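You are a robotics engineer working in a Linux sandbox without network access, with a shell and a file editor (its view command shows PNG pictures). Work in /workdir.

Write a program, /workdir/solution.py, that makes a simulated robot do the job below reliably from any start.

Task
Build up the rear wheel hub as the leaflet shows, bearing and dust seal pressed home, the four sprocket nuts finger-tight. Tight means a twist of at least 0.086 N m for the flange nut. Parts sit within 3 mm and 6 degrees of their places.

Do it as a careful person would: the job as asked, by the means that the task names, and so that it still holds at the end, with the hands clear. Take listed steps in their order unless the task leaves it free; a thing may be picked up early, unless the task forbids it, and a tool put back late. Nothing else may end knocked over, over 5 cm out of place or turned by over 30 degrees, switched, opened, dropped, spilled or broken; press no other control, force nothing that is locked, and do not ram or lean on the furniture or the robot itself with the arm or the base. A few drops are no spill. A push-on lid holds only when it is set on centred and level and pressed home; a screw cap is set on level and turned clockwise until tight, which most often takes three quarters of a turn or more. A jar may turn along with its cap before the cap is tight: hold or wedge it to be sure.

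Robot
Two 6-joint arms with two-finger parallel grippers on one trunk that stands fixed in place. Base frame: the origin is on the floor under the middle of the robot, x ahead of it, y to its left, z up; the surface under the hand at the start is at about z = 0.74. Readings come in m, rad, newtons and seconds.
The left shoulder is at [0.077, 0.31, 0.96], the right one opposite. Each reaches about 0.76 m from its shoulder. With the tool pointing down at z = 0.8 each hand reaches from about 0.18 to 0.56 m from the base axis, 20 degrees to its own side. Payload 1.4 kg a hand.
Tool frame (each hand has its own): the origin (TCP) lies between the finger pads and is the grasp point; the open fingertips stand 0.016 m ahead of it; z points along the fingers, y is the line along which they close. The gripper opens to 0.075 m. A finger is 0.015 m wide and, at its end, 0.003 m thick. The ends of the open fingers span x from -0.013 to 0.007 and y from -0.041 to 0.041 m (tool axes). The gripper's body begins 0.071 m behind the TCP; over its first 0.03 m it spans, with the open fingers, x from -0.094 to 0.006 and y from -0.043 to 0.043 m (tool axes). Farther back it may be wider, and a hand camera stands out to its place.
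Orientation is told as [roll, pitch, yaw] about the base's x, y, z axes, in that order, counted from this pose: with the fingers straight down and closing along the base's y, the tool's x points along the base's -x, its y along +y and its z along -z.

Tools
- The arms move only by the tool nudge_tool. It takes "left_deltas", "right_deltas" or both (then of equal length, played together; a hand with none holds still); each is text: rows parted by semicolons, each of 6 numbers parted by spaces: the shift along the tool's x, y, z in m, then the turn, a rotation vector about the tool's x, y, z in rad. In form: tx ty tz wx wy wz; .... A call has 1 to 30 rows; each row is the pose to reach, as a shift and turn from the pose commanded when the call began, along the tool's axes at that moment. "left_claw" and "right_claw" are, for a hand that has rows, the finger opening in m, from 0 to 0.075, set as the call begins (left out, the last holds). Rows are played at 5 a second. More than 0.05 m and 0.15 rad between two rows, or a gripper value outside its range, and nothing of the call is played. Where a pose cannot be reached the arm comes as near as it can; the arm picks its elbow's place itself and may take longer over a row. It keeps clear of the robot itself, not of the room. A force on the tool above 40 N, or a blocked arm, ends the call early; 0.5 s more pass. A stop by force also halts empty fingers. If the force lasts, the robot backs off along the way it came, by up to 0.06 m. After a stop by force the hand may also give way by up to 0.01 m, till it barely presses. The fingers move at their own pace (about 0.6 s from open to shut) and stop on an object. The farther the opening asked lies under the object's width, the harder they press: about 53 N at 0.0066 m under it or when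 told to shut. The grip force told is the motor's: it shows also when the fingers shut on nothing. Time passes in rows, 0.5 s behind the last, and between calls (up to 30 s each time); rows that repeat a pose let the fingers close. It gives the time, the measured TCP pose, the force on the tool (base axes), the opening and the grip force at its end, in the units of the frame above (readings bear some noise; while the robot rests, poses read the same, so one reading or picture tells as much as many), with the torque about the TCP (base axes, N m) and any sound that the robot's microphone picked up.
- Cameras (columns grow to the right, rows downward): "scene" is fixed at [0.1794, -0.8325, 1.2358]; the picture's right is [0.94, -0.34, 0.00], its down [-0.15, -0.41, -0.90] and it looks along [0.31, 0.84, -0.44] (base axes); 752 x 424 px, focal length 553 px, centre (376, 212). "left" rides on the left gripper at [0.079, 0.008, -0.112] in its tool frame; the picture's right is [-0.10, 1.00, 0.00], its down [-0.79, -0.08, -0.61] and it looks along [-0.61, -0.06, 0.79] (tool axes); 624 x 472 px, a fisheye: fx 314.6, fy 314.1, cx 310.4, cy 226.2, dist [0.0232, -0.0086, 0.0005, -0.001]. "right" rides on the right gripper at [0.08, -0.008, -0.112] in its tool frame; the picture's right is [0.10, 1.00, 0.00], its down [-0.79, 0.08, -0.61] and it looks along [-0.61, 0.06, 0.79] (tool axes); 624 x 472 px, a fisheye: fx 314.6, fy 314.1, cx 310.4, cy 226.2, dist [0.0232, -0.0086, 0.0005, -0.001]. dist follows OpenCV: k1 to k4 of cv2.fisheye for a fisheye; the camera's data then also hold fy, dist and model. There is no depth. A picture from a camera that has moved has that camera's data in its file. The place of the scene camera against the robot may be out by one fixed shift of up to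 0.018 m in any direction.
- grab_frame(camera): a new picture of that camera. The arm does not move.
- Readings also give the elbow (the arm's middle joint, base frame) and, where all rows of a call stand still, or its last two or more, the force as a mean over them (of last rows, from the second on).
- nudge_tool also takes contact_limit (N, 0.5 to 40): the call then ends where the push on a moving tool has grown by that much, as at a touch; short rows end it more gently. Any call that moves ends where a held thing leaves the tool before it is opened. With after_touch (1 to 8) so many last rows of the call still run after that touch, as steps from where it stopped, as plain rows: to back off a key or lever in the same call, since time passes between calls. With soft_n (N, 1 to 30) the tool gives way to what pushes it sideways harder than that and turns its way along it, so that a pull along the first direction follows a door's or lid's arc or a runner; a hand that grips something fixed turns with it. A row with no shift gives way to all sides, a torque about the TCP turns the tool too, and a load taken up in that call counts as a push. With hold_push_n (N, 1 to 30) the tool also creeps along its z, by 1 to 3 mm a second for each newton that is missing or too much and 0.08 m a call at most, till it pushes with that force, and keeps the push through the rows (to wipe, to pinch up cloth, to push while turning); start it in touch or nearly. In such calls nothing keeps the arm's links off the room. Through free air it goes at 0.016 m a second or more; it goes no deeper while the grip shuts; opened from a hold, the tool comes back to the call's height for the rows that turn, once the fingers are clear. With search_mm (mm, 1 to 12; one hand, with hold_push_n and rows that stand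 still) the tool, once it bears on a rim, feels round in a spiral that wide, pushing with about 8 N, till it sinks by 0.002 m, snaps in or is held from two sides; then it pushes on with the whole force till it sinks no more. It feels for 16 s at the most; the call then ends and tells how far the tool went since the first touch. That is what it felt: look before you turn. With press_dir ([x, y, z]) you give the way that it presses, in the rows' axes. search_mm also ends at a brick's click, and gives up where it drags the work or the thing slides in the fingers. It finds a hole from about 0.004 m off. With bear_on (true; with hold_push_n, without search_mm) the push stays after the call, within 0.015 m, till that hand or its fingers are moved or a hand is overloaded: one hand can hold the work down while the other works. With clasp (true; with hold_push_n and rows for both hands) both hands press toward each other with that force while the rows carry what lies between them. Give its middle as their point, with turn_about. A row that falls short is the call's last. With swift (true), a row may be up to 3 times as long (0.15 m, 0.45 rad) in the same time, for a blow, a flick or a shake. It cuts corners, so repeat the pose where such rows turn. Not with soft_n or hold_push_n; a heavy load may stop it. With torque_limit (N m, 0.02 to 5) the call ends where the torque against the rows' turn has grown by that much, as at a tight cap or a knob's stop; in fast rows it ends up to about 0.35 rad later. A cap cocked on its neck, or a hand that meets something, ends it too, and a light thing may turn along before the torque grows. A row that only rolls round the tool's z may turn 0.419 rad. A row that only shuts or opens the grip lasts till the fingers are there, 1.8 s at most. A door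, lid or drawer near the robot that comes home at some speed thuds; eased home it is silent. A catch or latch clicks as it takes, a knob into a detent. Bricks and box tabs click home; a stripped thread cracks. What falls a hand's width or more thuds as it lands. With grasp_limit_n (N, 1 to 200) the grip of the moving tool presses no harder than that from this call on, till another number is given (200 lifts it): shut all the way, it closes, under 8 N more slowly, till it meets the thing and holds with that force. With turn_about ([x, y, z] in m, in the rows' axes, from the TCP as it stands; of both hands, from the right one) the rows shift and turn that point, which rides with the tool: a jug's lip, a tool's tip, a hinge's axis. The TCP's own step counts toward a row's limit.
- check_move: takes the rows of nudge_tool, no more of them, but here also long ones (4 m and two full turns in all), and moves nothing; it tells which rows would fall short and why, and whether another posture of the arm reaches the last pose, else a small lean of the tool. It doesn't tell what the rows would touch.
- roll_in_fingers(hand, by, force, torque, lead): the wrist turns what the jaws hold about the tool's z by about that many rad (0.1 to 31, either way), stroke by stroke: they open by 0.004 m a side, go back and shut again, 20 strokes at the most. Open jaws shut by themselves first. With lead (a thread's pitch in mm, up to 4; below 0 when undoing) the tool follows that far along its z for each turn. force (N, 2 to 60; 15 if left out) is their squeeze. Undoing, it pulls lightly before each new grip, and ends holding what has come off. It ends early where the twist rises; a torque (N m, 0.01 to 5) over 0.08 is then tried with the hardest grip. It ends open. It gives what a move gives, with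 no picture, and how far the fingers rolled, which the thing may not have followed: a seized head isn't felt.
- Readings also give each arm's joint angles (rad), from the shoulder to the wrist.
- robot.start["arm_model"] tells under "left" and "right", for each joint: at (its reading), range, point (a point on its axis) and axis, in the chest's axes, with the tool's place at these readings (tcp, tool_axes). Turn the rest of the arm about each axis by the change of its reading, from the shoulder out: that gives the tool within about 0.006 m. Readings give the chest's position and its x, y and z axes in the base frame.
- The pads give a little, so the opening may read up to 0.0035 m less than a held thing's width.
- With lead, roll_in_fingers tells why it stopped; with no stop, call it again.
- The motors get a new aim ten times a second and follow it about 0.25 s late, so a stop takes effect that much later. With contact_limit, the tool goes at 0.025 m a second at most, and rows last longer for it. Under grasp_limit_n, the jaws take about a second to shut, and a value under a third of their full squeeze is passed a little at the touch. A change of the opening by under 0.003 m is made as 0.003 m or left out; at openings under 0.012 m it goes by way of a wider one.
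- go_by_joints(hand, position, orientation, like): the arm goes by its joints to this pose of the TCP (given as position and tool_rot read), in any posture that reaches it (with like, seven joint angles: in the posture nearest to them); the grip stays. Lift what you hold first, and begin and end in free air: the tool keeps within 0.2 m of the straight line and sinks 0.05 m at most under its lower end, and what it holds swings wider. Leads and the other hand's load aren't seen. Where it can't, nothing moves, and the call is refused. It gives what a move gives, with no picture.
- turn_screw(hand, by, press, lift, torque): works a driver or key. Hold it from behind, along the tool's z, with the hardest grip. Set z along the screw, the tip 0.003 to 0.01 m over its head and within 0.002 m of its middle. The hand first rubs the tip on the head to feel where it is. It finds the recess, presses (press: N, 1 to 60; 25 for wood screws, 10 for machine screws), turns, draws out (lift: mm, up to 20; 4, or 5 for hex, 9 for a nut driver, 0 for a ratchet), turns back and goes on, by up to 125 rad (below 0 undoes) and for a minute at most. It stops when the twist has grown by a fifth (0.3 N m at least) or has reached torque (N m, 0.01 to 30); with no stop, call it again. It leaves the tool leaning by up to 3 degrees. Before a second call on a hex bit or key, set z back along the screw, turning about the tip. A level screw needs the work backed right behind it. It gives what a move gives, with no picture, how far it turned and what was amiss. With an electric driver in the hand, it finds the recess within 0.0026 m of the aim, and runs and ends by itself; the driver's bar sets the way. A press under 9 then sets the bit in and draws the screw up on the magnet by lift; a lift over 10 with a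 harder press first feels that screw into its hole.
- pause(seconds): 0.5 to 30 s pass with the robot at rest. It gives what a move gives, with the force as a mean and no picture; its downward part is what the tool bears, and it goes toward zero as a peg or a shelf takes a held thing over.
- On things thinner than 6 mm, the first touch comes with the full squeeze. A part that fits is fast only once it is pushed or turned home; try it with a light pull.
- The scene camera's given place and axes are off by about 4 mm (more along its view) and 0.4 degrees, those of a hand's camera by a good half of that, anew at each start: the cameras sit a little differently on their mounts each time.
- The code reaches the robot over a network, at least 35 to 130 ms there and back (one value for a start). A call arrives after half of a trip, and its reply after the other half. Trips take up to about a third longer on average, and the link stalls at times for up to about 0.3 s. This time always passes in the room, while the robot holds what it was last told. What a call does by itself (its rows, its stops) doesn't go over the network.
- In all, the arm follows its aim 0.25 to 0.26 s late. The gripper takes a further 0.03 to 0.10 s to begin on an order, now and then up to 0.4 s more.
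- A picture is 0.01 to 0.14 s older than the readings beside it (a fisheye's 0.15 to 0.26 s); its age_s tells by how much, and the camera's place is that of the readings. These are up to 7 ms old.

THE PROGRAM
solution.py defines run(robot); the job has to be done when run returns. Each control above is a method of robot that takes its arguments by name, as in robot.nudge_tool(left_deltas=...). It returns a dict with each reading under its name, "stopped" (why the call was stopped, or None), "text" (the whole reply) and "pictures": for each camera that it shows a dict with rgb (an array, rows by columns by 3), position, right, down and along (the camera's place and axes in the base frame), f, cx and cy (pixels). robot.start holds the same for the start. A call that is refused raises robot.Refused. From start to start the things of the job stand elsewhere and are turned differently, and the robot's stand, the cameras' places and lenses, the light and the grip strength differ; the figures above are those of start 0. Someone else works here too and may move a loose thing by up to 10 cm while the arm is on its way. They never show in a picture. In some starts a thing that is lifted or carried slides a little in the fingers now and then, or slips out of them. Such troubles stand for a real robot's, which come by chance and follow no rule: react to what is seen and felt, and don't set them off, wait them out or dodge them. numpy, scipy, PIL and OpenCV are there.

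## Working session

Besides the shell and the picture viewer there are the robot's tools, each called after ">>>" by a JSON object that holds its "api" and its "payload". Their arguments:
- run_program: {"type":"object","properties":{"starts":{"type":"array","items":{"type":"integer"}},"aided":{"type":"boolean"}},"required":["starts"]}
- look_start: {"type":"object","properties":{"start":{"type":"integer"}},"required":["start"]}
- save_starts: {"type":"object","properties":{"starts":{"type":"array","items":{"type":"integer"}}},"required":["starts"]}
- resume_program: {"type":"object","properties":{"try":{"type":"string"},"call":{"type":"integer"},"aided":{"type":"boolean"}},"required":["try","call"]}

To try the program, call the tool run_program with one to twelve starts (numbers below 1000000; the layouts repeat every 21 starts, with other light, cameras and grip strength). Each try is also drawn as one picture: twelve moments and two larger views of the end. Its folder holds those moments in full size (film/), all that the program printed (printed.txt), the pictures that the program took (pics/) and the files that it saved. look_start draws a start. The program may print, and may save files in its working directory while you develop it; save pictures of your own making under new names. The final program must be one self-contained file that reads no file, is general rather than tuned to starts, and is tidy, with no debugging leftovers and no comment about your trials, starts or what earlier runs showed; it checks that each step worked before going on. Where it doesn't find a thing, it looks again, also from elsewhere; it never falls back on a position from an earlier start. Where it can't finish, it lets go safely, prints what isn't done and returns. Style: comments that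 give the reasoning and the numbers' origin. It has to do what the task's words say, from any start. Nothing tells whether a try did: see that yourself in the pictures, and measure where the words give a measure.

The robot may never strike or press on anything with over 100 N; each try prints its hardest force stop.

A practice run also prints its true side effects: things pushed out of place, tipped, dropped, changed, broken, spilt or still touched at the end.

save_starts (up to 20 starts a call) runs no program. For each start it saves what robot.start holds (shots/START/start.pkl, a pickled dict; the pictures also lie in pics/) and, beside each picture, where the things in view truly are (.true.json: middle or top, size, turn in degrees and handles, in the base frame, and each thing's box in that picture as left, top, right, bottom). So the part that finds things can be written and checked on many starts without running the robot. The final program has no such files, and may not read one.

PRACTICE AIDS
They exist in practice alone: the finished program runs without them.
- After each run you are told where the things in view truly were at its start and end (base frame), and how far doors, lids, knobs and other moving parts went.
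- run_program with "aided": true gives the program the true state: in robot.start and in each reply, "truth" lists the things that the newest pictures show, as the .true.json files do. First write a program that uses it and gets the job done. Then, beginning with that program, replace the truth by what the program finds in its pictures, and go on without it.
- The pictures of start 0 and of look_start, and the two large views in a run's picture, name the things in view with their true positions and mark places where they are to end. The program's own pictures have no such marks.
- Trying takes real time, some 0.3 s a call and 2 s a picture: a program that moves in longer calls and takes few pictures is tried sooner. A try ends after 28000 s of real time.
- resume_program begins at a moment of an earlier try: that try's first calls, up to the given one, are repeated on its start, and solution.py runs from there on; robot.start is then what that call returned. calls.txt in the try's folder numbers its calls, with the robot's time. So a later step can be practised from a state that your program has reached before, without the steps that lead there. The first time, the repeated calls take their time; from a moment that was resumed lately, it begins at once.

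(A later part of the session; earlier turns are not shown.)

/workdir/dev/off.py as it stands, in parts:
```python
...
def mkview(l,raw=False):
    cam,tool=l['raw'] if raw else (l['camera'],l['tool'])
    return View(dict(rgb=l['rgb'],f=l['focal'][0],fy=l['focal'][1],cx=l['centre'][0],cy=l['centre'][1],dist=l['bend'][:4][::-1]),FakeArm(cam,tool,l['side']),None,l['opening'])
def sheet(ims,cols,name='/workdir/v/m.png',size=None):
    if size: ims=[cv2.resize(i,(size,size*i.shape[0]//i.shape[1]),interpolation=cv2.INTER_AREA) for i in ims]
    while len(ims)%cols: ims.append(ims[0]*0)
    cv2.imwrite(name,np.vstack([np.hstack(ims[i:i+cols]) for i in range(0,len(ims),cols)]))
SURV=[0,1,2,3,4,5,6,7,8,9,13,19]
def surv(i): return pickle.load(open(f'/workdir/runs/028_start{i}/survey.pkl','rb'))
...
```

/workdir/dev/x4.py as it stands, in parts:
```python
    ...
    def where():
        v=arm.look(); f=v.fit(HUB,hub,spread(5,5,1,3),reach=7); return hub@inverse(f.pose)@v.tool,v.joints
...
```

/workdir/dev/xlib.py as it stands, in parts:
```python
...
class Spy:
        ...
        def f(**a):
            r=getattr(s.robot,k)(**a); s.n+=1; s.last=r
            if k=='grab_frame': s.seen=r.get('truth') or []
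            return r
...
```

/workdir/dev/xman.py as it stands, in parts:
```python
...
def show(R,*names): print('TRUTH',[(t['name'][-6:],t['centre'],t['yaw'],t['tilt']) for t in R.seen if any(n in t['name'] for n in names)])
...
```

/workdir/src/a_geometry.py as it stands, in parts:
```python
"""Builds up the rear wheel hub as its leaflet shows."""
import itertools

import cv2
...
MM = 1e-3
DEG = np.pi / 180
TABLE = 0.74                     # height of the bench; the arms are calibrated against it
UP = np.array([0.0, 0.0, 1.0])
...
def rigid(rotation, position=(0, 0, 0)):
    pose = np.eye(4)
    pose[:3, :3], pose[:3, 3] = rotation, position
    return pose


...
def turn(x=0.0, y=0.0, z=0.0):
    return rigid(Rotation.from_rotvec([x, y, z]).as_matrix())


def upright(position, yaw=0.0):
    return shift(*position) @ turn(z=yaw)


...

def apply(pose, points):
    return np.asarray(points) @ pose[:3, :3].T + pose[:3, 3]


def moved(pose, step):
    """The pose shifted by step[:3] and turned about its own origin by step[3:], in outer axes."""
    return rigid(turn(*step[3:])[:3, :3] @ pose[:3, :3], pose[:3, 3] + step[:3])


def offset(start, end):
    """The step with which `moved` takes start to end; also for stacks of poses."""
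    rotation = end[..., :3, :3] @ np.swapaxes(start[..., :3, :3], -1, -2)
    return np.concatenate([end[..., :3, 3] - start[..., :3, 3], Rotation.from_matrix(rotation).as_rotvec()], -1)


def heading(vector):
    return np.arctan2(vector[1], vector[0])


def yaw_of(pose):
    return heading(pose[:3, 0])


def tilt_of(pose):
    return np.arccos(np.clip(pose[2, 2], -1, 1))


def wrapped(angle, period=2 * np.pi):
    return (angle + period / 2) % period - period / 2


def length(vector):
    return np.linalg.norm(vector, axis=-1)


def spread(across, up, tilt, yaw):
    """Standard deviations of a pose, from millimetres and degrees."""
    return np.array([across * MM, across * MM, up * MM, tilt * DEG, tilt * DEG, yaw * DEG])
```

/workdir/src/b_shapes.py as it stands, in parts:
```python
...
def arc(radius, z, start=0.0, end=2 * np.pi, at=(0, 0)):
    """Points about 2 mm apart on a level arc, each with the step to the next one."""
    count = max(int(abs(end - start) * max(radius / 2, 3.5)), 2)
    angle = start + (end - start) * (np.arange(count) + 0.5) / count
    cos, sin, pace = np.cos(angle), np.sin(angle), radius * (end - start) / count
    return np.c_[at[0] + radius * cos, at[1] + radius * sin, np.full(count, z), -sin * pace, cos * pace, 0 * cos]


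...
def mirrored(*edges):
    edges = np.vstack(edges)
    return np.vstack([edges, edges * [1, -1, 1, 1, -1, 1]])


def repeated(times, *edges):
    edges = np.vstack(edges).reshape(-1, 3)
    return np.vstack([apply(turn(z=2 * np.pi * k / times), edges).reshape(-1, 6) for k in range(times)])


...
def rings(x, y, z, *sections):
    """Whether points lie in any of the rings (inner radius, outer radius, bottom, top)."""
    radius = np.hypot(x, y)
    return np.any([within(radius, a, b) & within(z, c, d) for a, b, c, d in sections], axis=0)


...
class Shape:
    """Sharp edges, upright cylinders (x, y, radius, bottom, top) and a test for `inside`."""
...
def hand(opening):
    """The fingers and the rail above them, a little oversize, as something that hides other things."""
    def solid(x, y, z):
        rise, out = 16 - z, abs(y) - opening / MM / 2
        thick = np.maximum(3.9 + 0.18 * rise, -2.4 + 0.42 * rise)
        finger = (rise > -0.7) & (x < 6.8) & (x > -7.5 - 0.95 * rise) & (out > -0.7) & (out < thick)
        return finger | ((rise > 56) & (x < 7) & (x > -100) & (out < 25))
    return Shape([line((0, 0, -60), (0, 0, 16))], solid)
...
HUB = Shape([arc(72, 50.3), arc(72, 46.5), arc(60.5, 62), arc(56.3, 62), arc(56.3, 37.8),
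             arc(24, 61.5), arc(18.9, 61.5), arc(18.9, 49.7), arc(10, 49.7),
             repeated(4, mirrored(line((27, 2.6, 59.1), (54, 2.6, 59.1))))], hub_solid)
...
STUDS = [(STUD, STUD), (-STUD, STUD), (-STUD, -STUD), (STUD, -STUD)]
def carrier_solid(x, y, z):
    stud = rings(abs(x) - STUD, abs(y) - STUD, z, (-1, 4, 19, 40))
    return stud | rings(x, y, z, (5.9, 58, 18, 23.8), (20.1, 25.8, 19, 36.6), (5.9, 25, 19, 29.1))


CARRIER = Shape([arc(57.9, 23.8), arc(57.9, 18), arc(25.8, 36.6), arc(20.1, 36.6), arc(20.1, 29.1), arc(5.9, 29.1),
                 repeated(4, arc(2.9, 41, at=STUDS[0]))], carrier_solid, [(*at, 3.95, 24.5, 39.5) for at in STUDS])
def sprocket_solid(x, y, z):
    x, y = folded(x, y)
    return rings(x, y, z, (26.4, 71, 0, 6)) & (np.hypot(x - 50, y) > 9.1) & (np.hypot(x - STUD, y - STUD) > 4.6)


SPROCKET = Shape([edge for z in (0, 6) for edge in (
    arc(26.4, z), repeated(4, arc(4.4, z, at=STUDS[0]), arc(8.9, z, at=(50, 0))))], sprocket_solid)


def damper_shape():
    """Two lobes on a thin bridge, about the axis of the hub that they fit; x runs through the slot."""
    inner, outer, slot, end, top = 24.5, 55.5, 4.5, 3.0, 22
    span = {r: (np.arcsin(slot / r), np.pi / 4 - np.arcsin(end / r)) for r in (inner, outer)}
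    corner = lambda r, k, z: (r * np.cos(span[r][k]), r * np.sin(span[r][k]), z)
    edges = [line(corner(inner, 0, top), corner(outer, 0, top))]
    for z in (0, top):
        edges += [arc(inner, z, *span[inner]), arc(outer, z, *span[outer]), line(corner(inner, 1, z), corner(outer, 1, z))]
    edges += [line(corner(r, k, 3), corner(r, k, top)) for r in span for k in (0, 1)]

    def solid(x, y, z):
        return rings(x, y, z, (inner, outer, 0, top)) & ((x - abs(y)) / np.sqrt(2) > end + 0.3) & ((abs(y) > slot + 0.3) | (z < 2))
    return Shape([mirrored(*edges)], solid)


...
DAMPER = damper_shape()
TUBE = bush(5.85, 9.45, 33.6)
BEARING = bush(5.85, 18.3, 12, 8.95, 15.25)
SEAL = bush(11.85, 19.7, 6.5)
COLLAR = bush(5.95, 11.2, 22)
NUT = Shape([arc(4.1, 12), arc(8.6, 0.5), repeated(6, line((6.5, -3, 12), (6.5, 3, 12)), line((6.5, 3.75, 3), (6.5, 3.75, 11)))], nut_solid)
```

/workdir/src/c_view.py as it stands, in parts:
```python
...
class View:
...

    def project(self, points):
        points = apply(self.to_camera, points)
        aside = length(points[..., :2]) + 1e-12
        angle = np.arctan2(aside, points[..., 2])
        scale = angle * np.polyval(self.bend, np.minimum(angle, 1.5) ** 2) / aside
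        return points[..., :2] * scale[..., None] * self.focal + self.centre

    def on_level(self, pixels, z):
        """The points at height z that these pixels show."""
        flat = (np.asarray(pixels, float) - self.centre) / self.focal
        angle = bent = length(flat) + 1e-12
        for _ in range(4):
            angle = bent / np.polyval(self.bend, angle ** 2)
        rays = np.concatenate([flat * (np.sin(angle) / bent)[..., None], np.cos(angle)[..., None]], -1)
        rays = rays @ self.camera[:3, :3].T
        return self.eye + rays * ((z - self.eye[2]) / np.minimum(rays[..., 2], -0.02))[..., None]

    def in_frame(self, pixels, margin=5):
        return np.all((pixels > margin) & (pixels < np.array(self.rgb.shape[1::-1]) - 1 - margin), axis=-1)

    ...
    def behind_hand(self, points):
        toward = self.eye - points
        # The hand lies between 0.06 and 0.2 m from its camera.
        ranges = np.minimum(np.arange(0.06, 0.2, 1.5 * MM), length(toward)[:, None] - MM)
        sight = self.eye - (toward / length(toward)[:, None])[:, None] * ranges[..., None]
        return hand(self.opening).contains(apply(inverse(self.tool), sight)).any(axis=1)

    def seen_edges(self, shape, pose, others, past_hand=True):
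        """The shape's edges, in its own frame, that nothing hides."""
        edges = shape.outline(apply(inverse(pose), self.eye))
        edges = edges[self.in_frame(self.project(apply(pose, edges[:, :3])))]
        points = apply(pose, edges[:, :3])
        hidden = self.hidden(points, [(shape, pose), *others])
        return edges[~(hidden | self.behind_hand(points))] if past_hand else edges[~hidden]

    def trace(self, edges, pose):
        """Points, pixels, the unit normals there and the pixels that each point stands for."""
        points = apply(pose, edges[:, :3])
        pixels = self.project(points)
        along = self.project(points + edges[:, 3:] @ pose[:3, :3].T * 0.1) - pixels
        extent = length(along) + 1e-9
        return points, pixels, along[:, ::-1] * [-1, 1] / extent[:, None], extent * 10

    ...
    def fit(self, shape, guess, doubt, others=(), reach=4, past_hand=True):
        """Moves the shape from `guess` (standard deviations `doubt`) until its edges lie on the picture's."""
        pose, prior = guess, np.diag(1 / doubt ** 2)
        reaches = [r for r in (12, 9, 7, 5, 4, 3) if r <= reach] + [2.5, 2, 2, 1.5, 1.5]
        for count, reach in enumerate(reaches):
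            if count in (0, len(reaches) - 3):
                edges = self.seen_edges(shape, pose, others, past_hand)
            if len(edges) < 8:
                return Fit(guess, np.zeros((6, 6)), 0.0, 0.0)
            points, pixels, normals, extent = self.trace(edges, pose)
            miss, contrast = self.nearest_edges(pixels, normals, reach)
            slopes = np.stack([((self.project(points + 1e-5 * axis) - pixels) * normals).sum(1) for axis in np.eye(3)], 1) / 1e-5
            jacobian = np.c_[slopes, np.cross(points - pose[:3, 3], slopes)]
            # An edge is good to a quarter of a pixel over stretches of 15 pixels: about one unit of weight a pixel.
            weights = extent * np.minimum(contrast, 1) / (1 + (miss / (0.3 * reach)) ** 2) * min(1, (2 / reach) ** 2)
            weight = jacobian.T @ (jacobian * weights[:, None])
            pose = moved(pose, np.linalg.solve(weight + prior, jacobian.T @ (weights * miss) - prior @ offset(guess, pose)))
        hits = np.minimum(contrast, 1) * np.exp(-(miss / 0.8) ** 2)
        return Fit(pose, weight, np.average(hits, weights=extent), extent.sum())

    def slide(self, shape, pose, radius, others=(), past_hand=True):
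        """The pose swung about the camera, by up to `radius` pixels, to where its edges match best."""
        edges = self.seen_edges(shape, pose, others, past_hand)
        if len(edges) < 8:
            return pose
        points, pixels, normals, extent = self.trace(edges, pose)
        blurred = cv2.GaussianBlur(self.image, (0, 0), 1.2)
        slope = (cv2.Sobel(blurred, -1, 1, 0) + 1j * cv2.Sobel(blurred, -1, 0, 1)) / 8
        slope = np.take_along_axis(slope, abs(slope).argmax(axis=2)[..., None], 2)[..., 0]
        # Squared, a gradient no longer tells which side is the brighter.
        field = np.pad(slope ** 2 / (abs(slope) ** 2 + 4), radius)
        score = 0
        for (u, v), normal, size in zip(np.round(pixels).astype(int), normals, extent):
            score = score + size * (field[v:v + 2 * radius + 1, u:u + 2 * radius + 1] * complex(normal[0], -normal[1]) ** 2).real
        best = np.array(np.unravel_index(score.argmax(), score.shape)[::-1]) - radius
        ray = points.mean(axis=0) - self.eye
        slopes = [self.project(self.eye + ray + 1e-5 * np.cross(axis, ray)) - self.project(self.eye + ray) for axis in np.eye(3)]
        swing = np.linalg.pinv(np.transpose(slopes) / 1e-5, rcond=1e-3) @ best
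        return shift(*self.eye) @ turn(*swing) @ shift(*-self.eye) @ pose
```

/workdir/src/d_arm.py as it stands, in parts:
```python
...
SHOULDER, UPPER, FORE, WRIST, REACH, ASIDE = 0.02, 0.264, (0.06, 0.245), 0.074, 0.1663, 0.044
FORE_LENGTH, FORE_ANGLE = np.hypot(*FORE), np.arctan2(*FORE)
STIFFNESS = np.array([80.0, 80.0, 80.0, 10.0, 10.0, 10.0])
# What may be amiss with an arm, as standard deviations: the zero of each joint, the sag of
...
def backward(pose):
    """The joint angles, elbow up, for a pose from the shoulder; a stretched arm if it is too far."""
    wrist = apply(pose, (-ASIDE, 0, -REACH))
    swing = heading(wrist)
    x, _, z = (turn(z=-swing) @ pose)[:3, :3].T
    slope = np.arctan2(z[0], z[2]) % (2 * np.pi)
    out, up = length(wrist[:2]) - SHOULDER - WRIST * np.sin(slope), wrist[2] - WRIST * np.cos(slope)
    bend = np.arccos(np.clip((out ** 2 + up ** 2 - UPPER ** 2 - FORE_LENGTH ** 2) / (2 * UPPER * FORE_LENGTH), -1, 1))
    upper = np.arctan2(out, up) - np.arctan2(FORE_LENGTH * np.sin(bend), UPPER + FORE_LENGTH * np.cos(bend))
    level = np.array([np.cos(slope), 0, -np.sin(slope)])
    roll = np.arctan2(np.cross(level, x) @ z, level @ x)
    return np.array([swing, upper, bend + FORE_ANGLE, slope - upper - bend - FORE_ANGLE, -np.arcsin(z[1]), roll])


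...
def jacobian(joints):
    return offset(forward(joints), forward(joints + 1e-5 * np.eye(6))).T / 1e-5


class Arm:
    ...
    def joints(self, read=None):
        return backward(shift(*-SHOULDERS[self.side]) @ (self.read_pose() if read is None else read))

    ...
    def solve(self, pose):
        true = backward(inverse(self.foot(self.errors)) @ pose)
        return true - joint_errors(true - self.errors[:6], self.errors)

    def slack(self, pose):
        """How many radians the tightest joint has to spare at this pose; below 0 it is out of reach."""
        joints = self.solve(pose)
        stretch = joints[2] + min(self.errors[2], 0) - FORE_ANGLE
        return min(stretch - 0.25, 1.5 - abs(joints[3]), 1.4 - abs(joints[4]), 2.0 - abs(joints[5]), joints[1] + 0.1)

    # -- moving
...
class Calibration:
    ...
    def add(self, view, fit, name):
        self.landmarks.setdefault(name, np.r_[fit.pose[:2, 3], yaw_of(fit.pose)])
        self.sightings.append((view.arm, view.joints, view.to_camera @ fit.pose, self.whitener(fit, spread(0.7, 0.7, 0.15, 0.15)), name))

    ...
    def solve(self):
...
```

View /workdir/v/m.png

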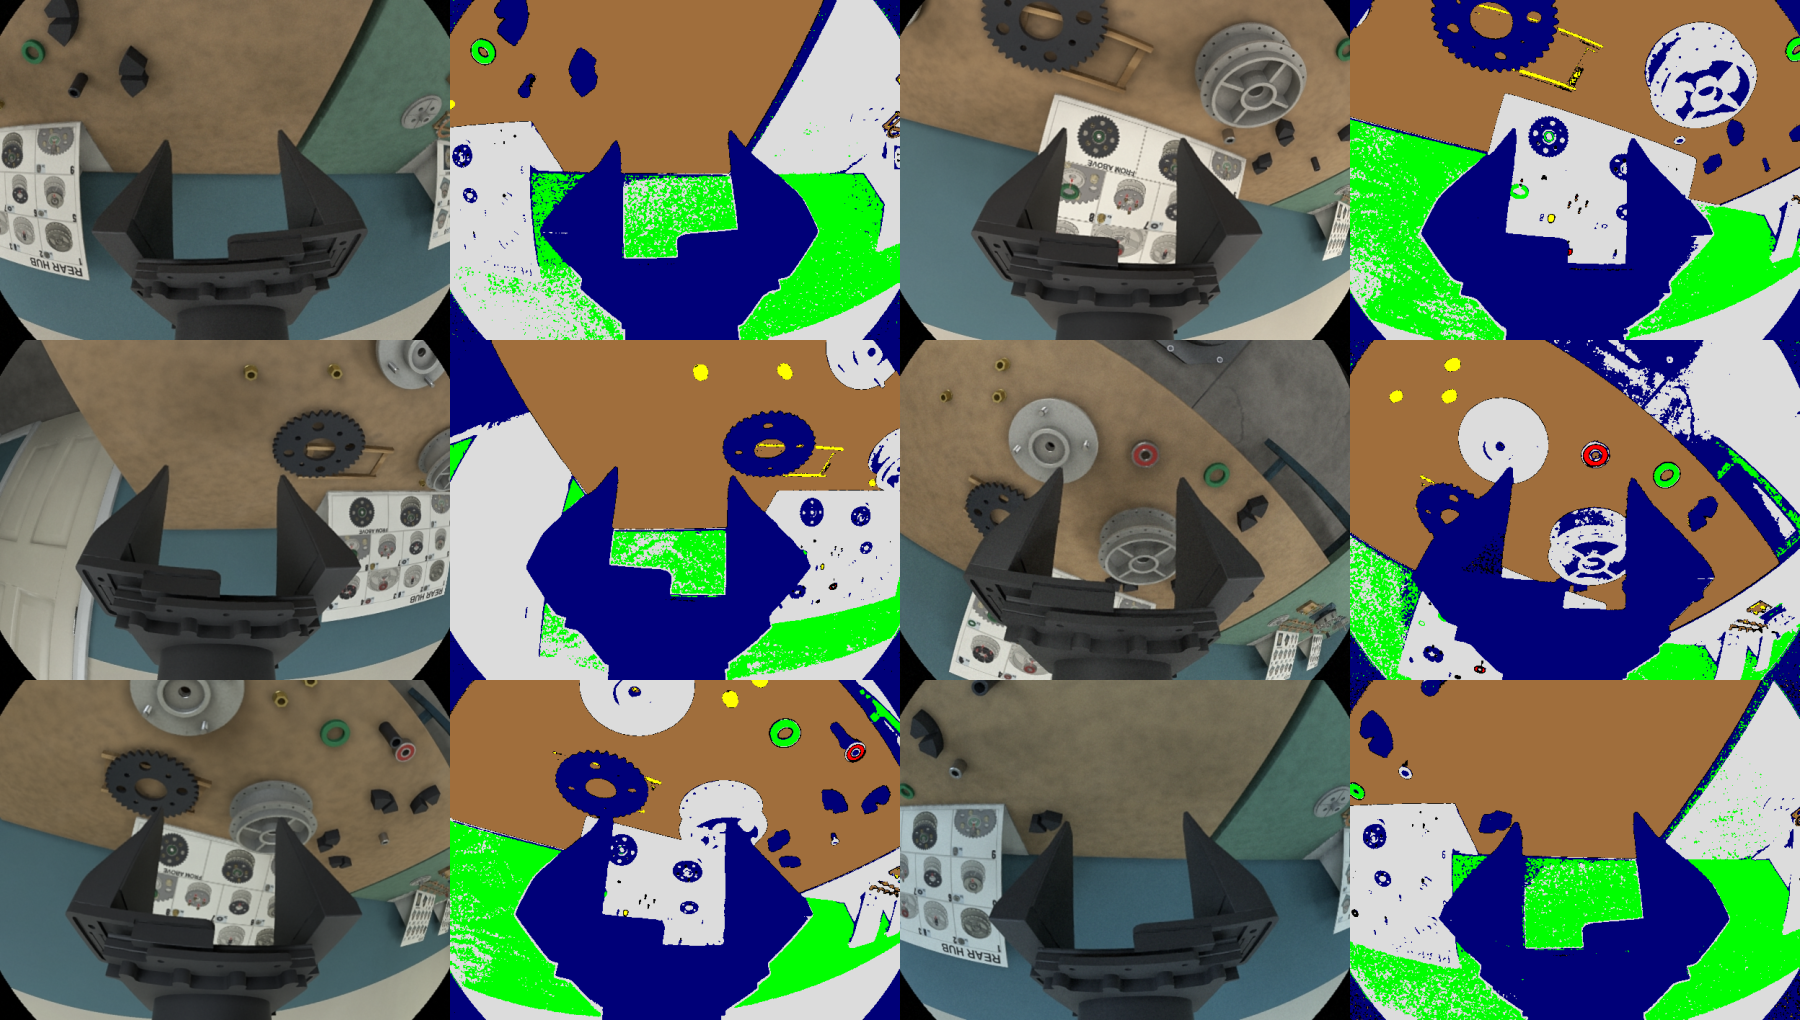

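```bash
cd /workdir; cp -r src src_old; python - <<'E'
import re
def sub(f,a,b):
    s=open(f).read(); assert s.count(a)==1,(f,a,s.count(a)); open(f,'w').write(s.replace(a,b))
A,B,C,D=['src/'+n for n in('a_geometry.py','b_shapes.py','c_view.py','d_arm.py')]
sub(A,'''def heading(vector):
    return np.arctan2(vector[1], vector[0])


def yaw_of(pose):
    return heading(pose[:3, 0])
''','''def heading(vector):
    return np.arctan2(vector[..., 1], vector[..., 0])


def yaw_of(pose):
    return heading(pose[..., :3, 0])
''')
sub(A,'''def apply(pose, points):
    return np.asarray(points) @ pose[:3, :3].T + pose[:3, 3]
''','''def apply(pose, points):
    """Maps points by a pose, or a list of points by each of a stack of poses."""
    return np.asarray(points) @ np.swapaxes(pose[..., :3, :3], -1, -2) + (pose[:3, 3] if pose.ndim == 2 else pose[..., None, :3, 3])
''')
sub(A,'''def tilt_of(pose):''','''def levelled(pose, z):
    return upright((*pose[:2, 3], z), yaw_of(pose))


def tilt_of(pose):''')
sub(B,'''    """Two lobes on a thin bridge, about the axis of the hub that they fit; x runs through the slot."""
''','''    """Two lobes on a thin bridge, curved about the axis of the hub that they fit; x runs through the slot."""
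''')
sub(B,'''    def solid(x, y, z):
        return rings(x, y, z, (inner, outer, 0, top)) & ((x - abs(y)) / np.sqrt(2) > end + 0.3) & ((abs(y) > slot + 0.3) | (z < 2))
    return Shape([mirrored(*edges)], solid)
''','''    def solid(x, y, z):
        x = x + POCKET
        return rings(x, y, z, (inner, outer, 0, top)) & ((x - abs(y)) / np.sqrt(2) > end + 0.3) & ((abs(y) > slot + 0.3) | (z < 2))
    return Shape([mirrored(*edges) - [POCKET, 0, 0, 0, 0, 0]], solid)
''')
sub(B,'''def damper_shape():''','''POCKET = 37.5                    # from the hub's axis to the middle of a damper in its pocket


def damper_shape():''')
sub(B,'''def damper_shape():''','''def damper_shape():''')
sub(B,'''    arc(26.4, z), repeated(4, arc(4.4, z, at=STUDS[0]), arc(8.9, z, at=(50, 0))))], sprocket_solid)
''','''    arc(26.4, z), repeated(4, arc(4.4, z, at=STUDS[0]), arc(8.9, z, at=(50, 0))))], sprocket_solid)

# The carrier with the sprocket on it, whose holes show the turn when nuts hide the studs.
CROWN = Shape([CARRIER.edges / MM, arc(26.4, 30.3), repeated(4, arc(8.9, 30.3, at=(50, 0)))],
              lambda x, y, z: carrier_solid(x, y, z) | sprocket_solid(x, y, z - 24.3), CARRIER.barrels)
''')
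sub(B,'''        return finger | ((rise > 56) & (x < 7) & (x > -100) & (out < 25))''','''        return finger | ((rise > 56) & (x < 7) & (abs(y) < 65))''')
sub(D,'''    wrist = apply(pose, (-ASIDE, 0, -REACH))
    swing = heading(wrist)
    x, _, z = (turn(z=-swing) @ pose)[:3, :3].T
    slope = np.arctan2(z[0], z[2]) % (2 * np.pi)
    out, up = length(wrist[:2]) - SHOULDER - WRIST * np.sin(slope), wrist[2] - WRIST * np.cos(slope)
''','''    x, z = pose[..., :3, 0], pose[..., :3, 2]
    wrist = pose[..., :3, 3] - ASIDE * x - REACH * z
    swing = heading(wrist)
    ahead = np.stack([np.cos(swing), np.sin(swing), 0 * swing], -1)
    slope = np.arctan2(dot(z, ahead), z[..., 2]) % (2 * np.pi)
    out, up = dot(wrist, ahead) - SHOULDER - WRIST * np.sin(slope), wrist[..., 2] - WRIST * np.cos(slope)
''')
sub(D,'''    level = np.array([np.cos(slope), 0, -np.sin(slope)])
    roll = np.arctan2(np.cross(level, x) @ z, level @ x)
    return np.array([swing, upper, bend + FORE_ANGLE, slope - upper - bend - FORE_ANGLE, -np.arcsin(z[1]), roll])
''','''    level = np.cos(slope)[..., None] * ahead - np.sin(slope)[..., None] * UP
    side, roll = np.arcsin(dot(z, np.cross(ahead, UP))), np.arctan2(dot(np.cross(level, x), z), dot(level, x))
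    return np.stack([swing, upper, bend + FORE_ANGLE, slope - upper - bend - FORE_ANGLE, side, roll], -1)
''')
sub(D,'''        stretch = joints[2] + min(self.errors[2], 0) - FORE_ANGLE
        return min(stretch - 0.25, 1.5 - abs(joints[3]), 1.4 - abs(joints[4]), 2.0 - abs(joints[5]), joints[1] + 0.1)
''','''        # The elbow has to stay bent both as it is read and as it truly is.
        least = LIMITS[0] + [0, 0, max(-self.errors[2], 0), 0, 0, 0]
        return np.minimum(joints - least, LIMITS[1] - joints).min(axis=-1)
''')
sub(D,'''STIFFNESS =''','''LIMITS = np.array([[-1.7, -0.6, FORE_ANGLE + 0.25, -1.5, -1.2, -2.0], [1.7, 1.9, 2.6, 1.5, 1.2, 2.0]])
STIFFNESS =''')
sub(A,'''def spread(''','''def dot(first, second):
    return (first * second).sum(axis=-1)


def spread(''')
# depth allowance in the fit, cached gradient field
sub(C,'''            weight = jacobian.T @ (jacobian * weights[:, None])
            pose = moved(pose, np.linalg.solve(weight + prior, jacobian.T @ (weights * miss) - prior @ offset(guess, pose)))
''','''            weight, pull = jacobian.T @ (jacobian * weights[:, None]), jacobian.T @ (weights * miss)
            # Blur and chamfers blunt a part's apparent size by some 0.15 mm, and so the range that follows from it.
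            ray = np.r_[pose[:3, 3] - self.eye, 0, 0, 0] * 0.15 * MM / shape.radius
            keep = np.eye(6) - np.outer(weight @ ray, ray) / (1 + ray @ weight @ ray)
            weight, pull = keep @ weight, keep @ pull
            pose = moved(pose, np.linalg.solve(weight + prior, pull - prior @ offset(guess, pose)))
''')
sub(C,'''        blurred = cv2.GaussianBlur(self.image, (0, 0), 1.2)
        slope = (cv2.Sobel(blurred, -1, 1, 0) + 1j * cv2.Sobel(blurred, -1, 0, 1)) / 8
        slope = np.take_along_axis(slope, abs(slope).argmax(axis=2)[..., None], 2)[..., 0]
        # Squared, a gradient no longer tells which side is the brighter.
        field = np.pad(slope ** 2 / (abs(slope) ** 2 + 4), radius)
        score = 0
''','''        field, score = np.pad(self.grain, radius), 0
''')
sub(C,'''    def project(self, points):''','''    @functools.cached_property
    def grain(self):
        """The picture's gradients as complex numbers, squared so that they don't tell which side is the brighter."""
        blurred = cv2.GaussianBlur(self.image, (0, 0), 1.2)
        slope = (cv2.Sobel(blurred, -1, 1, 0) + 1j * cv2.Sobel(blurred, -1, 0, 1)) / 8
        slope = np.take_along_axis(slope, abs(slope).argmax(axis=2)[..., None], 2)[..., 0]
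        return (slope ** 2 / (abs(slope) ** 2 + 4)).astype(np.complex64)

    @functools.cached_property
    def colours(self):
        """Masks of the materials. Tones are logarithms counted from the bench's wood, which cancels light and cast."""
        red, green, blue = np.moveaxis(np.log(self.image + 4), -1, 0)
        tone, warmth = np.dstack([red - green, blue - green, green]), (red - blue) * (green > 3.5)
        red, blue, light = np.moveaxis(tone - np.median(tone[warmth >= 0.75 * np.percentile(warmth, 85)], axis=0), -1, 0)
        plain = (blue - red > 0.22) & (red > -0.45)
        return {"wood": (abs(red) < 0.07) & (abs(blue) < 0.09), "black": plain & (light < -0.25), "grey": plain & (light > -0.45),
                "brass": (blue < -0.11) & (red > -0.3), "red": red > 0.35, "green": red < -0.45}

    @functools.cached_property
    def past_hand(self):
        """A mask of the pixels that show something else than the hand and the lens's dark corners."""
        rows, columns = self.rgb.shape[:2]
        pixels = np.stack(np.meshgrid(np.arange(4, columns, 8), np.arange(4, rows, 8)), -1)
        blind = self.behind_hand(self.eye + self.rays(pixels.reshape(-1, 2))).reshape(pixels.shape[:2])
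        blind |= length((pixels - self.centre) / self.focal) > 1.05
        return cv2.resize(cv2.dilate(np.uint8(blind), np.ones((3, 3))), (columns, rows), interpolation=cv2.INTER_NEAREST) == 0

    def project(self, points):''')
sub(C,'''    def on_level(self, pixels, z):
        """The points at height z that these pixels show."""
        flat = (np.asarray(pixels, float) - self.centre) / self.focal
''','''    def rays(self, pixels):
        flat = (pixels - self.centre) / self.focal
''')
sub(C,'''        rays = rays @ self.camera[:3, :3].T
        return self.eye + rays * ((z - self.eye[2]) / np.minimum(rays[..., 2], -0.02))[..., None]
''','''        return rays @ self.camera[:3, :3].T
''')
sub(A,'import itertools\n','import functools\nimport itertools\n')
E
cat > src/e_bench.py <<'E'


# ---------------------------------------------------------------- the kinds of parts

def round_grips(radius, z, width, angles=np.arange(0, 2 * np.pi, 10 * DEG), at=0):
    """Grips (x, y, height of the fingertips, yaw, width) that close along a radius of a circle about (at, 0)."""
    return [(at + radius * np.cos(a), radius * np.sin(a), z, a + side * np.pi / 2, width) for a in angles for side in (-1, 1)]


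class Kind:
    """A sort of part. It looks alike in `turns` places round its axis (0: in all), and `discs` (x, y, radius, top) cover it."""

    def __init__(self, name, shape, colour, grips, count=1, turns=0, discs=None, rough=(), weight=0.3, rest=0, squeeze=200):
        self.name, self.shape, self.colour, self.count, self.turns = name, shape, colour, count, turns
        self.grips, self.rough, self.weight, self.rest, self.squeeze = grips, list(rough), weight, rest * MM, squeeze
        self.discs = np.array(discs or [(0, 0, shape.radius / MM, shape.height / MM)]) * MM
        self.radius = (length(self.discs[:, :2]) + self.discs[:, 2]).max()

    def yaws(self, step=15 * DEG):
        """The turns that are worth telling apart in a search."""
        return np.arange(0, 2 * np.pi / self.turns - 1e-6, step) if self.turns else [0.0]

    def likenesses(self):
        """The turns that leave the part as it is."""
        return np.array([turn(z=yaw) for yaw in np.linspace(0, 2 * np.pi, self.turns or 24, endpoint=False)])


QUARTERS = np.arange(4) * np.pi / 2
# The hub is drawn along by its wall, clear of the ribs and above the flange.
HUBS = Kind("hub", HUB, "grey", round_grips(58.4, 54, 4.2, np.add.outer(QUARTERS, np.arange(25, 66, 10) * DEG).ravel()),
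            turns=4, discs=[(0, 0, 72, 50.3), (0, 0, 60.5, 62)], weight=0)
CARRIERS = Kind("carrier", CARRIER, "grey", round_grips(0, 27, 51.6, QUARTERS[:2]), turns=4,
                discs=[(0, 0, 58, 24), (0, 0, 49, 41)], weight=4.7)
# The sprocket is wider than the fingers open, so they take it between bore and rim. It lies on a rack.
SPROCKETS = Kind("sprocket", SPROCKET, "black", round_grips(49.7, 1, 47.5), turns=4, discs=[(0, 0, 74, 6)], weight=6.2, rest=9)
# A damper is taken across one lobe; where that is out of reach, askew or from corner to corner.
DAMPERS = Kind("damper", DAMPER, "black", round_grips(40, 15, 31, (-0.41, 0.41), -POCKET), count=4, turns=1,
               discs=[(1, 17.5, 21, 22), (1, -17.5, 21, 22)],
               rough=[(x, y, 12, yaw + skew, width) for x, y, _, yaw, width in round_grips(40, 0, 31, (-0.5, -0.3, 0.3, 0.5), -POCKET)
                      for skew in (-0.15, 0, 0.15)] + [(-7.5, side * 10.3, 12, side * 67 * DEG + yaw, 58) for side in (-1, 1) for yaw in QUARTERS[1::2]])
BEARINGS = Kind("bearing", BEARING, "red", round_grips(0, 4, 36.6))
# The seal is soft; held by its wall it stays round.
SEALS = Kind("seal", SEAL, "green", round_grips(16, 2.5, 8), squeeze=12)
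TUBES = Kind("tube", TUBE, "black", round_grips(0, 21, 18.9))
COLLARS = Kind("collar", COLLAR, "grey", round_grips(0, 12, 22.4))
NUTS = Kind("nut", NUT, "brass", round_grips(0, 4.5, 13, np.arange(3) * np.pi / 3), count=4, turns=6)
# Large parts come first, so that no small one is made out in a piece of a large one.
KINDS = [HUBS, CARRIERS, SPROCKETS, DAMPERS, BEARINGS, SEALS, TUBES, COLLARS, NUTS]


class Part:
    def __init__(self, kind, pose):
        self.kind, self.shape, self.pose, self.fitted = kind, kind.shape, pose, False

    def discs(self):
        """Rows of x, y, radius and the height of the top, on the bench."""
        tops = apply(self.pose, self.kind.discs[:, [0, 1, 3]])
        return np.c_[tops[:, :2], self.kind.discs[:, 2], tops[:, 2]]

    def hull(self):
        """Points round the part's foot and top."""
        return np.vstack([apply(self.pose, arc(radius / MM, z, at=(x / MM, y / MM))[::3, :3] * MM)
                          for x, y, radius, top in self.kind.discs for z in (0, top / MM)])


# ---------------------------------------------------------------- the bench and what lies on it

CELL = 2.5 * MM
GRID = np.stack(np.meshgrid(np.arange(0.2, 0.9, CELL), np.arange(-0.7, 0.7, CELL), indexing="ij"), -1)
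SURE, DOUBTFUL = 0.6, 0.4         # shares of a shape's edges that match: on bare wood about 0.2 do


def disc(radius):
    return cv2.getStructuringElement(cv2.MORPH_ELLIPSE, (2 * round(radius / CELL) + 1,) * 2)


def lookup(chart, points):
    cells = np.clip(np.round((points[..., :2] - GRID[0, 0]) / CELL).astype(int), 0, np.array(chart.shape) - 1)
    return chart[cells[..., 0], cells[..., 1]]


def stencil(kind, yaw):
    """Weights that count the cells under a part for it and those just round it against it."""
    half = round(kind.radius / CELL) + 5
    inside = np.zeros((2 * half + 1,) * 2, np.uint8)
    corners = np.round(apply(turn(z=yaw), Part(kind, np.eye(4)).hull())[:, 1::-1] / CELL * 16).astype(np.int32) + 16 * half
    cv2.fillConvexPoly(inside, cv2.convexHull(corners), 1, shift=4)
    inside, around = cv2.erode(inside, disc(CELL)), cv2.dilate(inside, disc(4 * CELL)) - inside
    return inside / inside.sum() - 0.7 * around / around.sum()


class Bench:
    def __init__(self):
        self.parts = []
        self.margin = np.ones(GRID.shape[:2])        # how far each cell lies inside the bench's free top
        self.backdrop = np.zeros(GRID.shape[:2])     # how high the leaflet stands over each cell

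    def all(self, kind):
        return [part for part in self.parts if part.kind is kind]

    def missing(self):
        return [kind for kind in KINDS if len(self.all(kind)) < kind.count]

    def around(self, pose, *but):
        """The parts, as (shape, pose), that are near enough to hide something at this pose."""
        return [(part.shape, part.pose) for part in self.parts
                if part not in but and length(part.pose[:2, 3] - pose[:2, 3]) < part.kind.radius + 0.1]

    def votes(self, views, colour, z):
        """For each cell at height z: how many views show it in this colour, and how many show it at all."""
        shown, seen = np.zeros((2, *GRID.shape[:2]), np.float32)
        for view in views:
            unexplained = np.uint8(view.past_hand)
            for part in self.parts:
                cv2.fillConvexPoly(unexplained, cv2.convexHull(np.int32(np.round(view.project(part.hull())))), 0)
            pixels = np.float32(view.project(np.dstack([GRID, np.full(GRID.shape[:2], z)])))
            # Things look too small to tell from farther off.
            near = length(GRID - view.eye[:2]) < 0.42
            shown += near * cv2.remap(unexplained * view.colours[colour], pixels, None, cv2.INTER_NEAREST)
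            seen += near * cv2.remap(unexplained, pixels, None, cv2.INTER_NEAREST)
        return shown, seen

    def best_views(self, views, kind, pose, *but):
        """The views that show most of a part at this pose, the best first."""
        whole, shown = [], []
        for view in views:
            if view.in_frame(view.project(pose[:3, 3])):
                extents = [view.trace(edges, pose)[3].sum() for edges in (
                    view.seen_edges(kind.shape, pose, self.around(pose, *but)), view.seen_edges(kind.shape, pose, (), past_hand=False))]
                if extents[0] > 0.6 * extents[1]:
                    shown.append((extents[0], view))
        return [view for _, view in sorted(shown, key=lambda pair: -pair[0])]

    def refine(self, view, kind, guess, yaws, pixels, doubt, *but):
        """The best fit of a part near `guess`, from a start at each of these further turns."""
        others, fits = self.around(guess, *but), []
        for yaw in yaws:
            pose = view.slide(kind.shape, guess @ turn(z=yaw), pixels, others)
            # The slide gives a direction; the part's range follows from the level that it stands on.
            ray = pose[:3, 3] - view.eye
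            pose = rigid((guess @ turn(z=yaw))[:3, :3], view.eye + ray * (guess[2, 3] - view.eye[2]) / ray[2])
            fits.append(view.fit(kind.shape, pose, doubt, others, reach=5))
        return max(fits, key=lambda fit: fit.match)

    def search(self, views, kind, level, doubt):
        """Adds parts of a kind: patches of its colour and size are tried, the likeliest first, by their edges."""
        shown, seen = self.votes(views, kind.colour, level + kind.shape.height / 2)
        yaws = kind.yaws() if len(set(map(tuple, kind.discs[:, :2]))) > 1 else [0.0]
        scores = np.array([cv2.filter2D(shown / (seen + 0.1), -1, stencil(kind, yaw)) for yaw in yaws]) * (self.margin > 0)
        for _ in range(kind.count + 4):
            index, *cell = np.unravel_index(scores.argmax(), scores.shape)
            if scores.max() < 0.15 or kind not in self.missing():
                break
            guess = upright((*GRID[tuple(cell)], level), yaws[index])
            scores *= length(GRID - guess[:2, 3]) > max(0.7 * kind.radius, 0.015)
            further = kind.yaws() if len(yaws) == 1 else np.add.outer([0, np.pi], [-0.25, 0, 0.25]).ravel()
            fits = [self.refine(view, kind, guess, further, 12, doubt) for view in self.best_views(views, kind, guess)[:2]]
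            best = max(fits, key=lambda fit: fit.match, default=None)
            LOG.append((kind.name, guess[:2, 3], round(float(np.array([0]).max()), 2), [round(f.match, 2) for f in fits]))
            if best and best.match > SURE and self.room(Part(kind, best.pose)) > -5 * MM:
                self.parts.append(Part(kind, best.pose))

    def room(self, part):
        """The gap between a part and the nearest other one."""
        own = part.discs()[:, None]
        gaps = [length(own[..., :2] - other.discs()[:, :2]) - own[..., 2] - other.discs()[:, 2] for other in self.parts if other is not part]
        return min((gap.min() for gap in gaps), default=1.0)

    def chart(self, views):
        """Finds the bench's top and the leaflet from where the views show wood."""
        shown, seen = self.votes(views, "wood", TABLE)
        _, patches, sizes, _ = cv2.connectedComponentsWithStats(cv2.erode(np.uint8(shown > 0.7 * seen), disc(CELL)))
        top = np.zeros(seen.shape, np.uint8)
        cv2.fillConvexPoly(top, cv2.convexHull(cv2.findNonZero(np.uint8(patches == 1 + sizes[1:, -1].argmax()))), 1)
        covered = cv2.morphologyEx(top * (shown == 0) * (seen > 0), cv2.MORPH_OPEN, disc(0.02))
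        # The leaflet leans back by some 30 degrees; it is taken to be steeper and a little larger than that.
        depth = cv2.dilate(np.cumsum(covered, axis=0) * CELL, disc(5 * MM))
        self.backdrop = np.where(depth > 0, TABLE + depth / 0.45, 0)
        self.margin = cv2.distanceTransform(top * (depth == 0), cv2.DIST_L2, 5) * CELL
E
cat > dev/t_det.py <<'E'
from off import *
import off
off.LOG=LOG=[]
NAMES=dict(hub='hub',carrier='carrier',sprocket='chain',damper='damper',bearing='bearing',seal='seal',tube='tube',collar='collar',nut='nut')
def alltruth(S):
    out=[]
    for l in S['views']:
        for t in l['truth']:
            if not any(u['name']==t['name'] and length(np.subtract(u['centre'],t['centre']))<.005 for u in out): out.append(t)
    return out
ims=[]
for i in (map(int,sys.argv[1:]) if sys.argv[1:] else SURV):
    S=surv(i); V=[mkview(l) for l in S['views']]; B=Bench(); t0=time.time(); LOG.clear()
    B.parts.append(Part(HUBS,S['hub']))
    for k in KINDS[1:]: B.search(V,k,TABLE+k.rest,spread(5,3,3 if k.rest else .5,10))
    t1=time.time(); B.chart(V); T=alltruth(S); hub=[t for t in T if 'hub' in t['name']][0]; D=S['hub'][:2,3]-hub['centre'][:2]; out=[]
    for p in B.parts[1:]:
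        L=[t for t in T if NAMES[p.kind.name] in t['name']]; t=min(L,key=lambda t:length(t['centre'][:2]+D-p.pose[:2,3]))
        e=length(t['centre'][:2]+D-p.pose[:2,3]); a=wrapped(yaw_of(p.pose)-t['yaw']*DEG,2*np.pi/p.kind.turns)/DEG if p.kind.turns else 0
        out.append('%s %.0f'%(p.kind.name[:3],e*1e3)+('/%.0f'%a if abs(a)>3 else ''))
    print(i,'%.1fs'%(t1-t0),'MISSING',[k.name for k in B.missing()],' '.join(out))
    print('    ',' '.join('%s%s'%(l[0][:3],[float(x) for x in l[3]]) for l in LOG if max(l[3],default=0)<.75).replace('0.','.'))
    im=np.dstack([np.clip(B.margin*2500,0,200)+40*(B.margin>0),np.clip(B.margin*2500,0,200),np.clip((B.backdrop-.7)*900,0,255)]).astype(np.uint8).copy()
    for p in B.parts:
        for x,y,r,_ in p.discs(): cv2.circle(im,(int((y+.7)/CELL),int((x-.2)/CELL)),int(r/CELL),(0,0,0),1)
    im=im[::-1,::-1].copy(); cv2.putText(im,str(i),(5,20),0,.7,(0,255,255),2); ims.append(im)
sheet(ims,3,size=500)
E
cd dev; python t_det.py
```

```text
0 6.0s MISSING ['sprocket', 'tube', 'collar'] car 2 dam 1 dam 3 dam 1 dam 2 bea 2 sea 0 nut 1 nut 1 nut 2/-10 nut 1
     spr[.48, .57] spr[.35, .31] spr[.19, .36] spr[.33, .22] spr[.28, .3] tub[.25, .33] tub[.37, .36] tub[.26, .27] tub[.36, .33] tub[.33, .38] col[.24, .25] col[.21, .37] col[.24, .54] col[.41, .16] col[.5, .34] nut[.7, .65] nut[.74, .74]
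1 4.4s MISSING ['tube', 'collar'] car 2/-7 spr 2 dam 2 dam 3 dam 4 dam 1 bea 5 sea 3 nut 3 nut 4 nut 4/-5 nut 4
     sea[.21, .32] tub[.27, .41] tub[.31, .32] tub[.24, .5] tub[.35, .31] tub[.34, .33] col[.35, .5] col[.3, .59] col[.18, .34] col[.32, .23] col[.37, .53]
2 4.9s MISSING ['tube', 'collar', 'nut'] car 8 spr 7 dam 10 dam 9 dam 7 dam 6 bea 5 sea 4 nut 10 nut 7 nut 13
     tub[.4, .42] tub[.19, .32] tub[.2, .41] tub[.24, .41] tub[.3, .23] col[.25, .41] col[.37, .41] col[.21, .34] col[.37, .34] col[.32, .33] nut[.46, .5] nut[.38, .44] nut[.44, .52] nut[.4, .43] nut[.43, .52]
3 4.8s MISSING ['tube', 'collar', 'nut'] car 2 spr 2 dam 3 dam 1 dam 1 dam 3 bea 1 sea 2 nut 3/4 nut 3 nut 1
     tub[.23, .33] tub[.17, .57] tub[.26, .3] tub[.49, .55] tub[.27, .29] col[.34, .51] col[.27, .24] col[.31, .49] col[.25, .53] col[.39, .32] nut[.47, .42] nut[.5, .49] nut[.37, .53] nut[.34, .43] nut[.37, .43]
4 4.3s MISSING ['tube', 'collar'] car 1/3 spr 5 dam 2 dam 3 dam 2 dam 6 bea 6 sea 4 nut 3/8 nut 5 nut 6 nut 8/3
     bea[.66, .67] tub[.29, .4] tub[.25, .58] tub[.26, .29] tub[.28, .22] tub[.22, .26] col[.26, .34] col[.29, .5] col[.39, .45] col[.38, .18] col[.29, .44]
5 4.6s MISSING ['tube', 'collar'] car 2 spr 0 dam 5 dam 6 dam 5 dam 5 bea 2 sea 2 nut 3 nut 2 nut 3 nut 3
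     tub[.42, .43] tub[.25, .53] tub[.44, .4] tub[.37, .49] tub[.24, .41] col[.22, .26] col[.28, .5] col[.32, .57] col[.21, .43] col[.31, .45]
6 5.1s MISSING ['collar', 'nut'] car 2 spr 3 dam 1 dam 2 dam 1 dam 3 bea 3 sea 1 tub 611 nut 2 nut 1 nut 0
     tub[.53, .39] tub[.15, .22] tub[.2, .19] tub[.74, .4] col[.26, .46] col[.4, .48] col[.26, .48] col[.27, .36] col[.33, .33] nut[.41, .51] nut[.49, .5] nut[.41, .53] nut[.54, .51] nut[.44, .47]
7 5.1s MISSING ['tube'] car 1 spr 2 dam 3 dam 1 dam 3 dam 2 bea 4 sea 1 col 759 nut 1 nut 2/6 nut 5 nut 3/21
     dam[.25, .47] tub[.29, .35] tub[.4, .45] tub[.24, .23] tub[.22, .34] tub[.27, .42] col[.52, .42] col[.36, .16] col[.32, .39] col[.31, .61] nut[.73, .67]
8 4.7s MISSING ['tube'] car 3 spr 4 dam 3 dam 5 dam 3 dam 1 bea 2 sea 4 col 786 nut 6 nut 2/-3 nut 5 nut 4/5
     tub[.28, .32] tub[.47, .39] tub[.29, .31] tub[.27, .5] tub[.3, .29] col[.39, .39] col[.23, .61] nut[.67, .74] nut[.71, .49]
9 4.5s MISSING ['tube', 'collar'] car 4 spr 6 dam 2 dam 2 dam 4 dam 3 bea 5 sea 5 nut 1/5 nut 8/5 nut 9/4 nut 2
     dam[.73, .71] bea[.74, .64] tub[.32, .5] tub[.3, .45] tub[.35, .37] tub[.32, .3] tub[.34, .39] col[.4, .42] col[.44, .46] col[.43, .28] col[.41, .43] col[.39, .28]
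13 4.6s MISSING ['collar'] car 2 spr 2 dam 3 dam 4 dam 4 dam 8 bea 3 sea 3 tub 3 nut 9/5 nut 4 nut 5 nut 3
     tub[.49, .53] col[.33, .26] col[.3, .35] col[.21, .34] col[.45, .48] col[.26, .44]
19 4.4s MISSING [] car 5 spr 4 dam 2 dam 7 dam 7 dam 17 bea 3 sea 9 tub 6 col 184 nut 10 nut 10 nut 9/-5 nut 7
     tub[.35, .51] tub[.36, .31] tub[.27, .3] tub[.34, .27] col[.23, .29]
```

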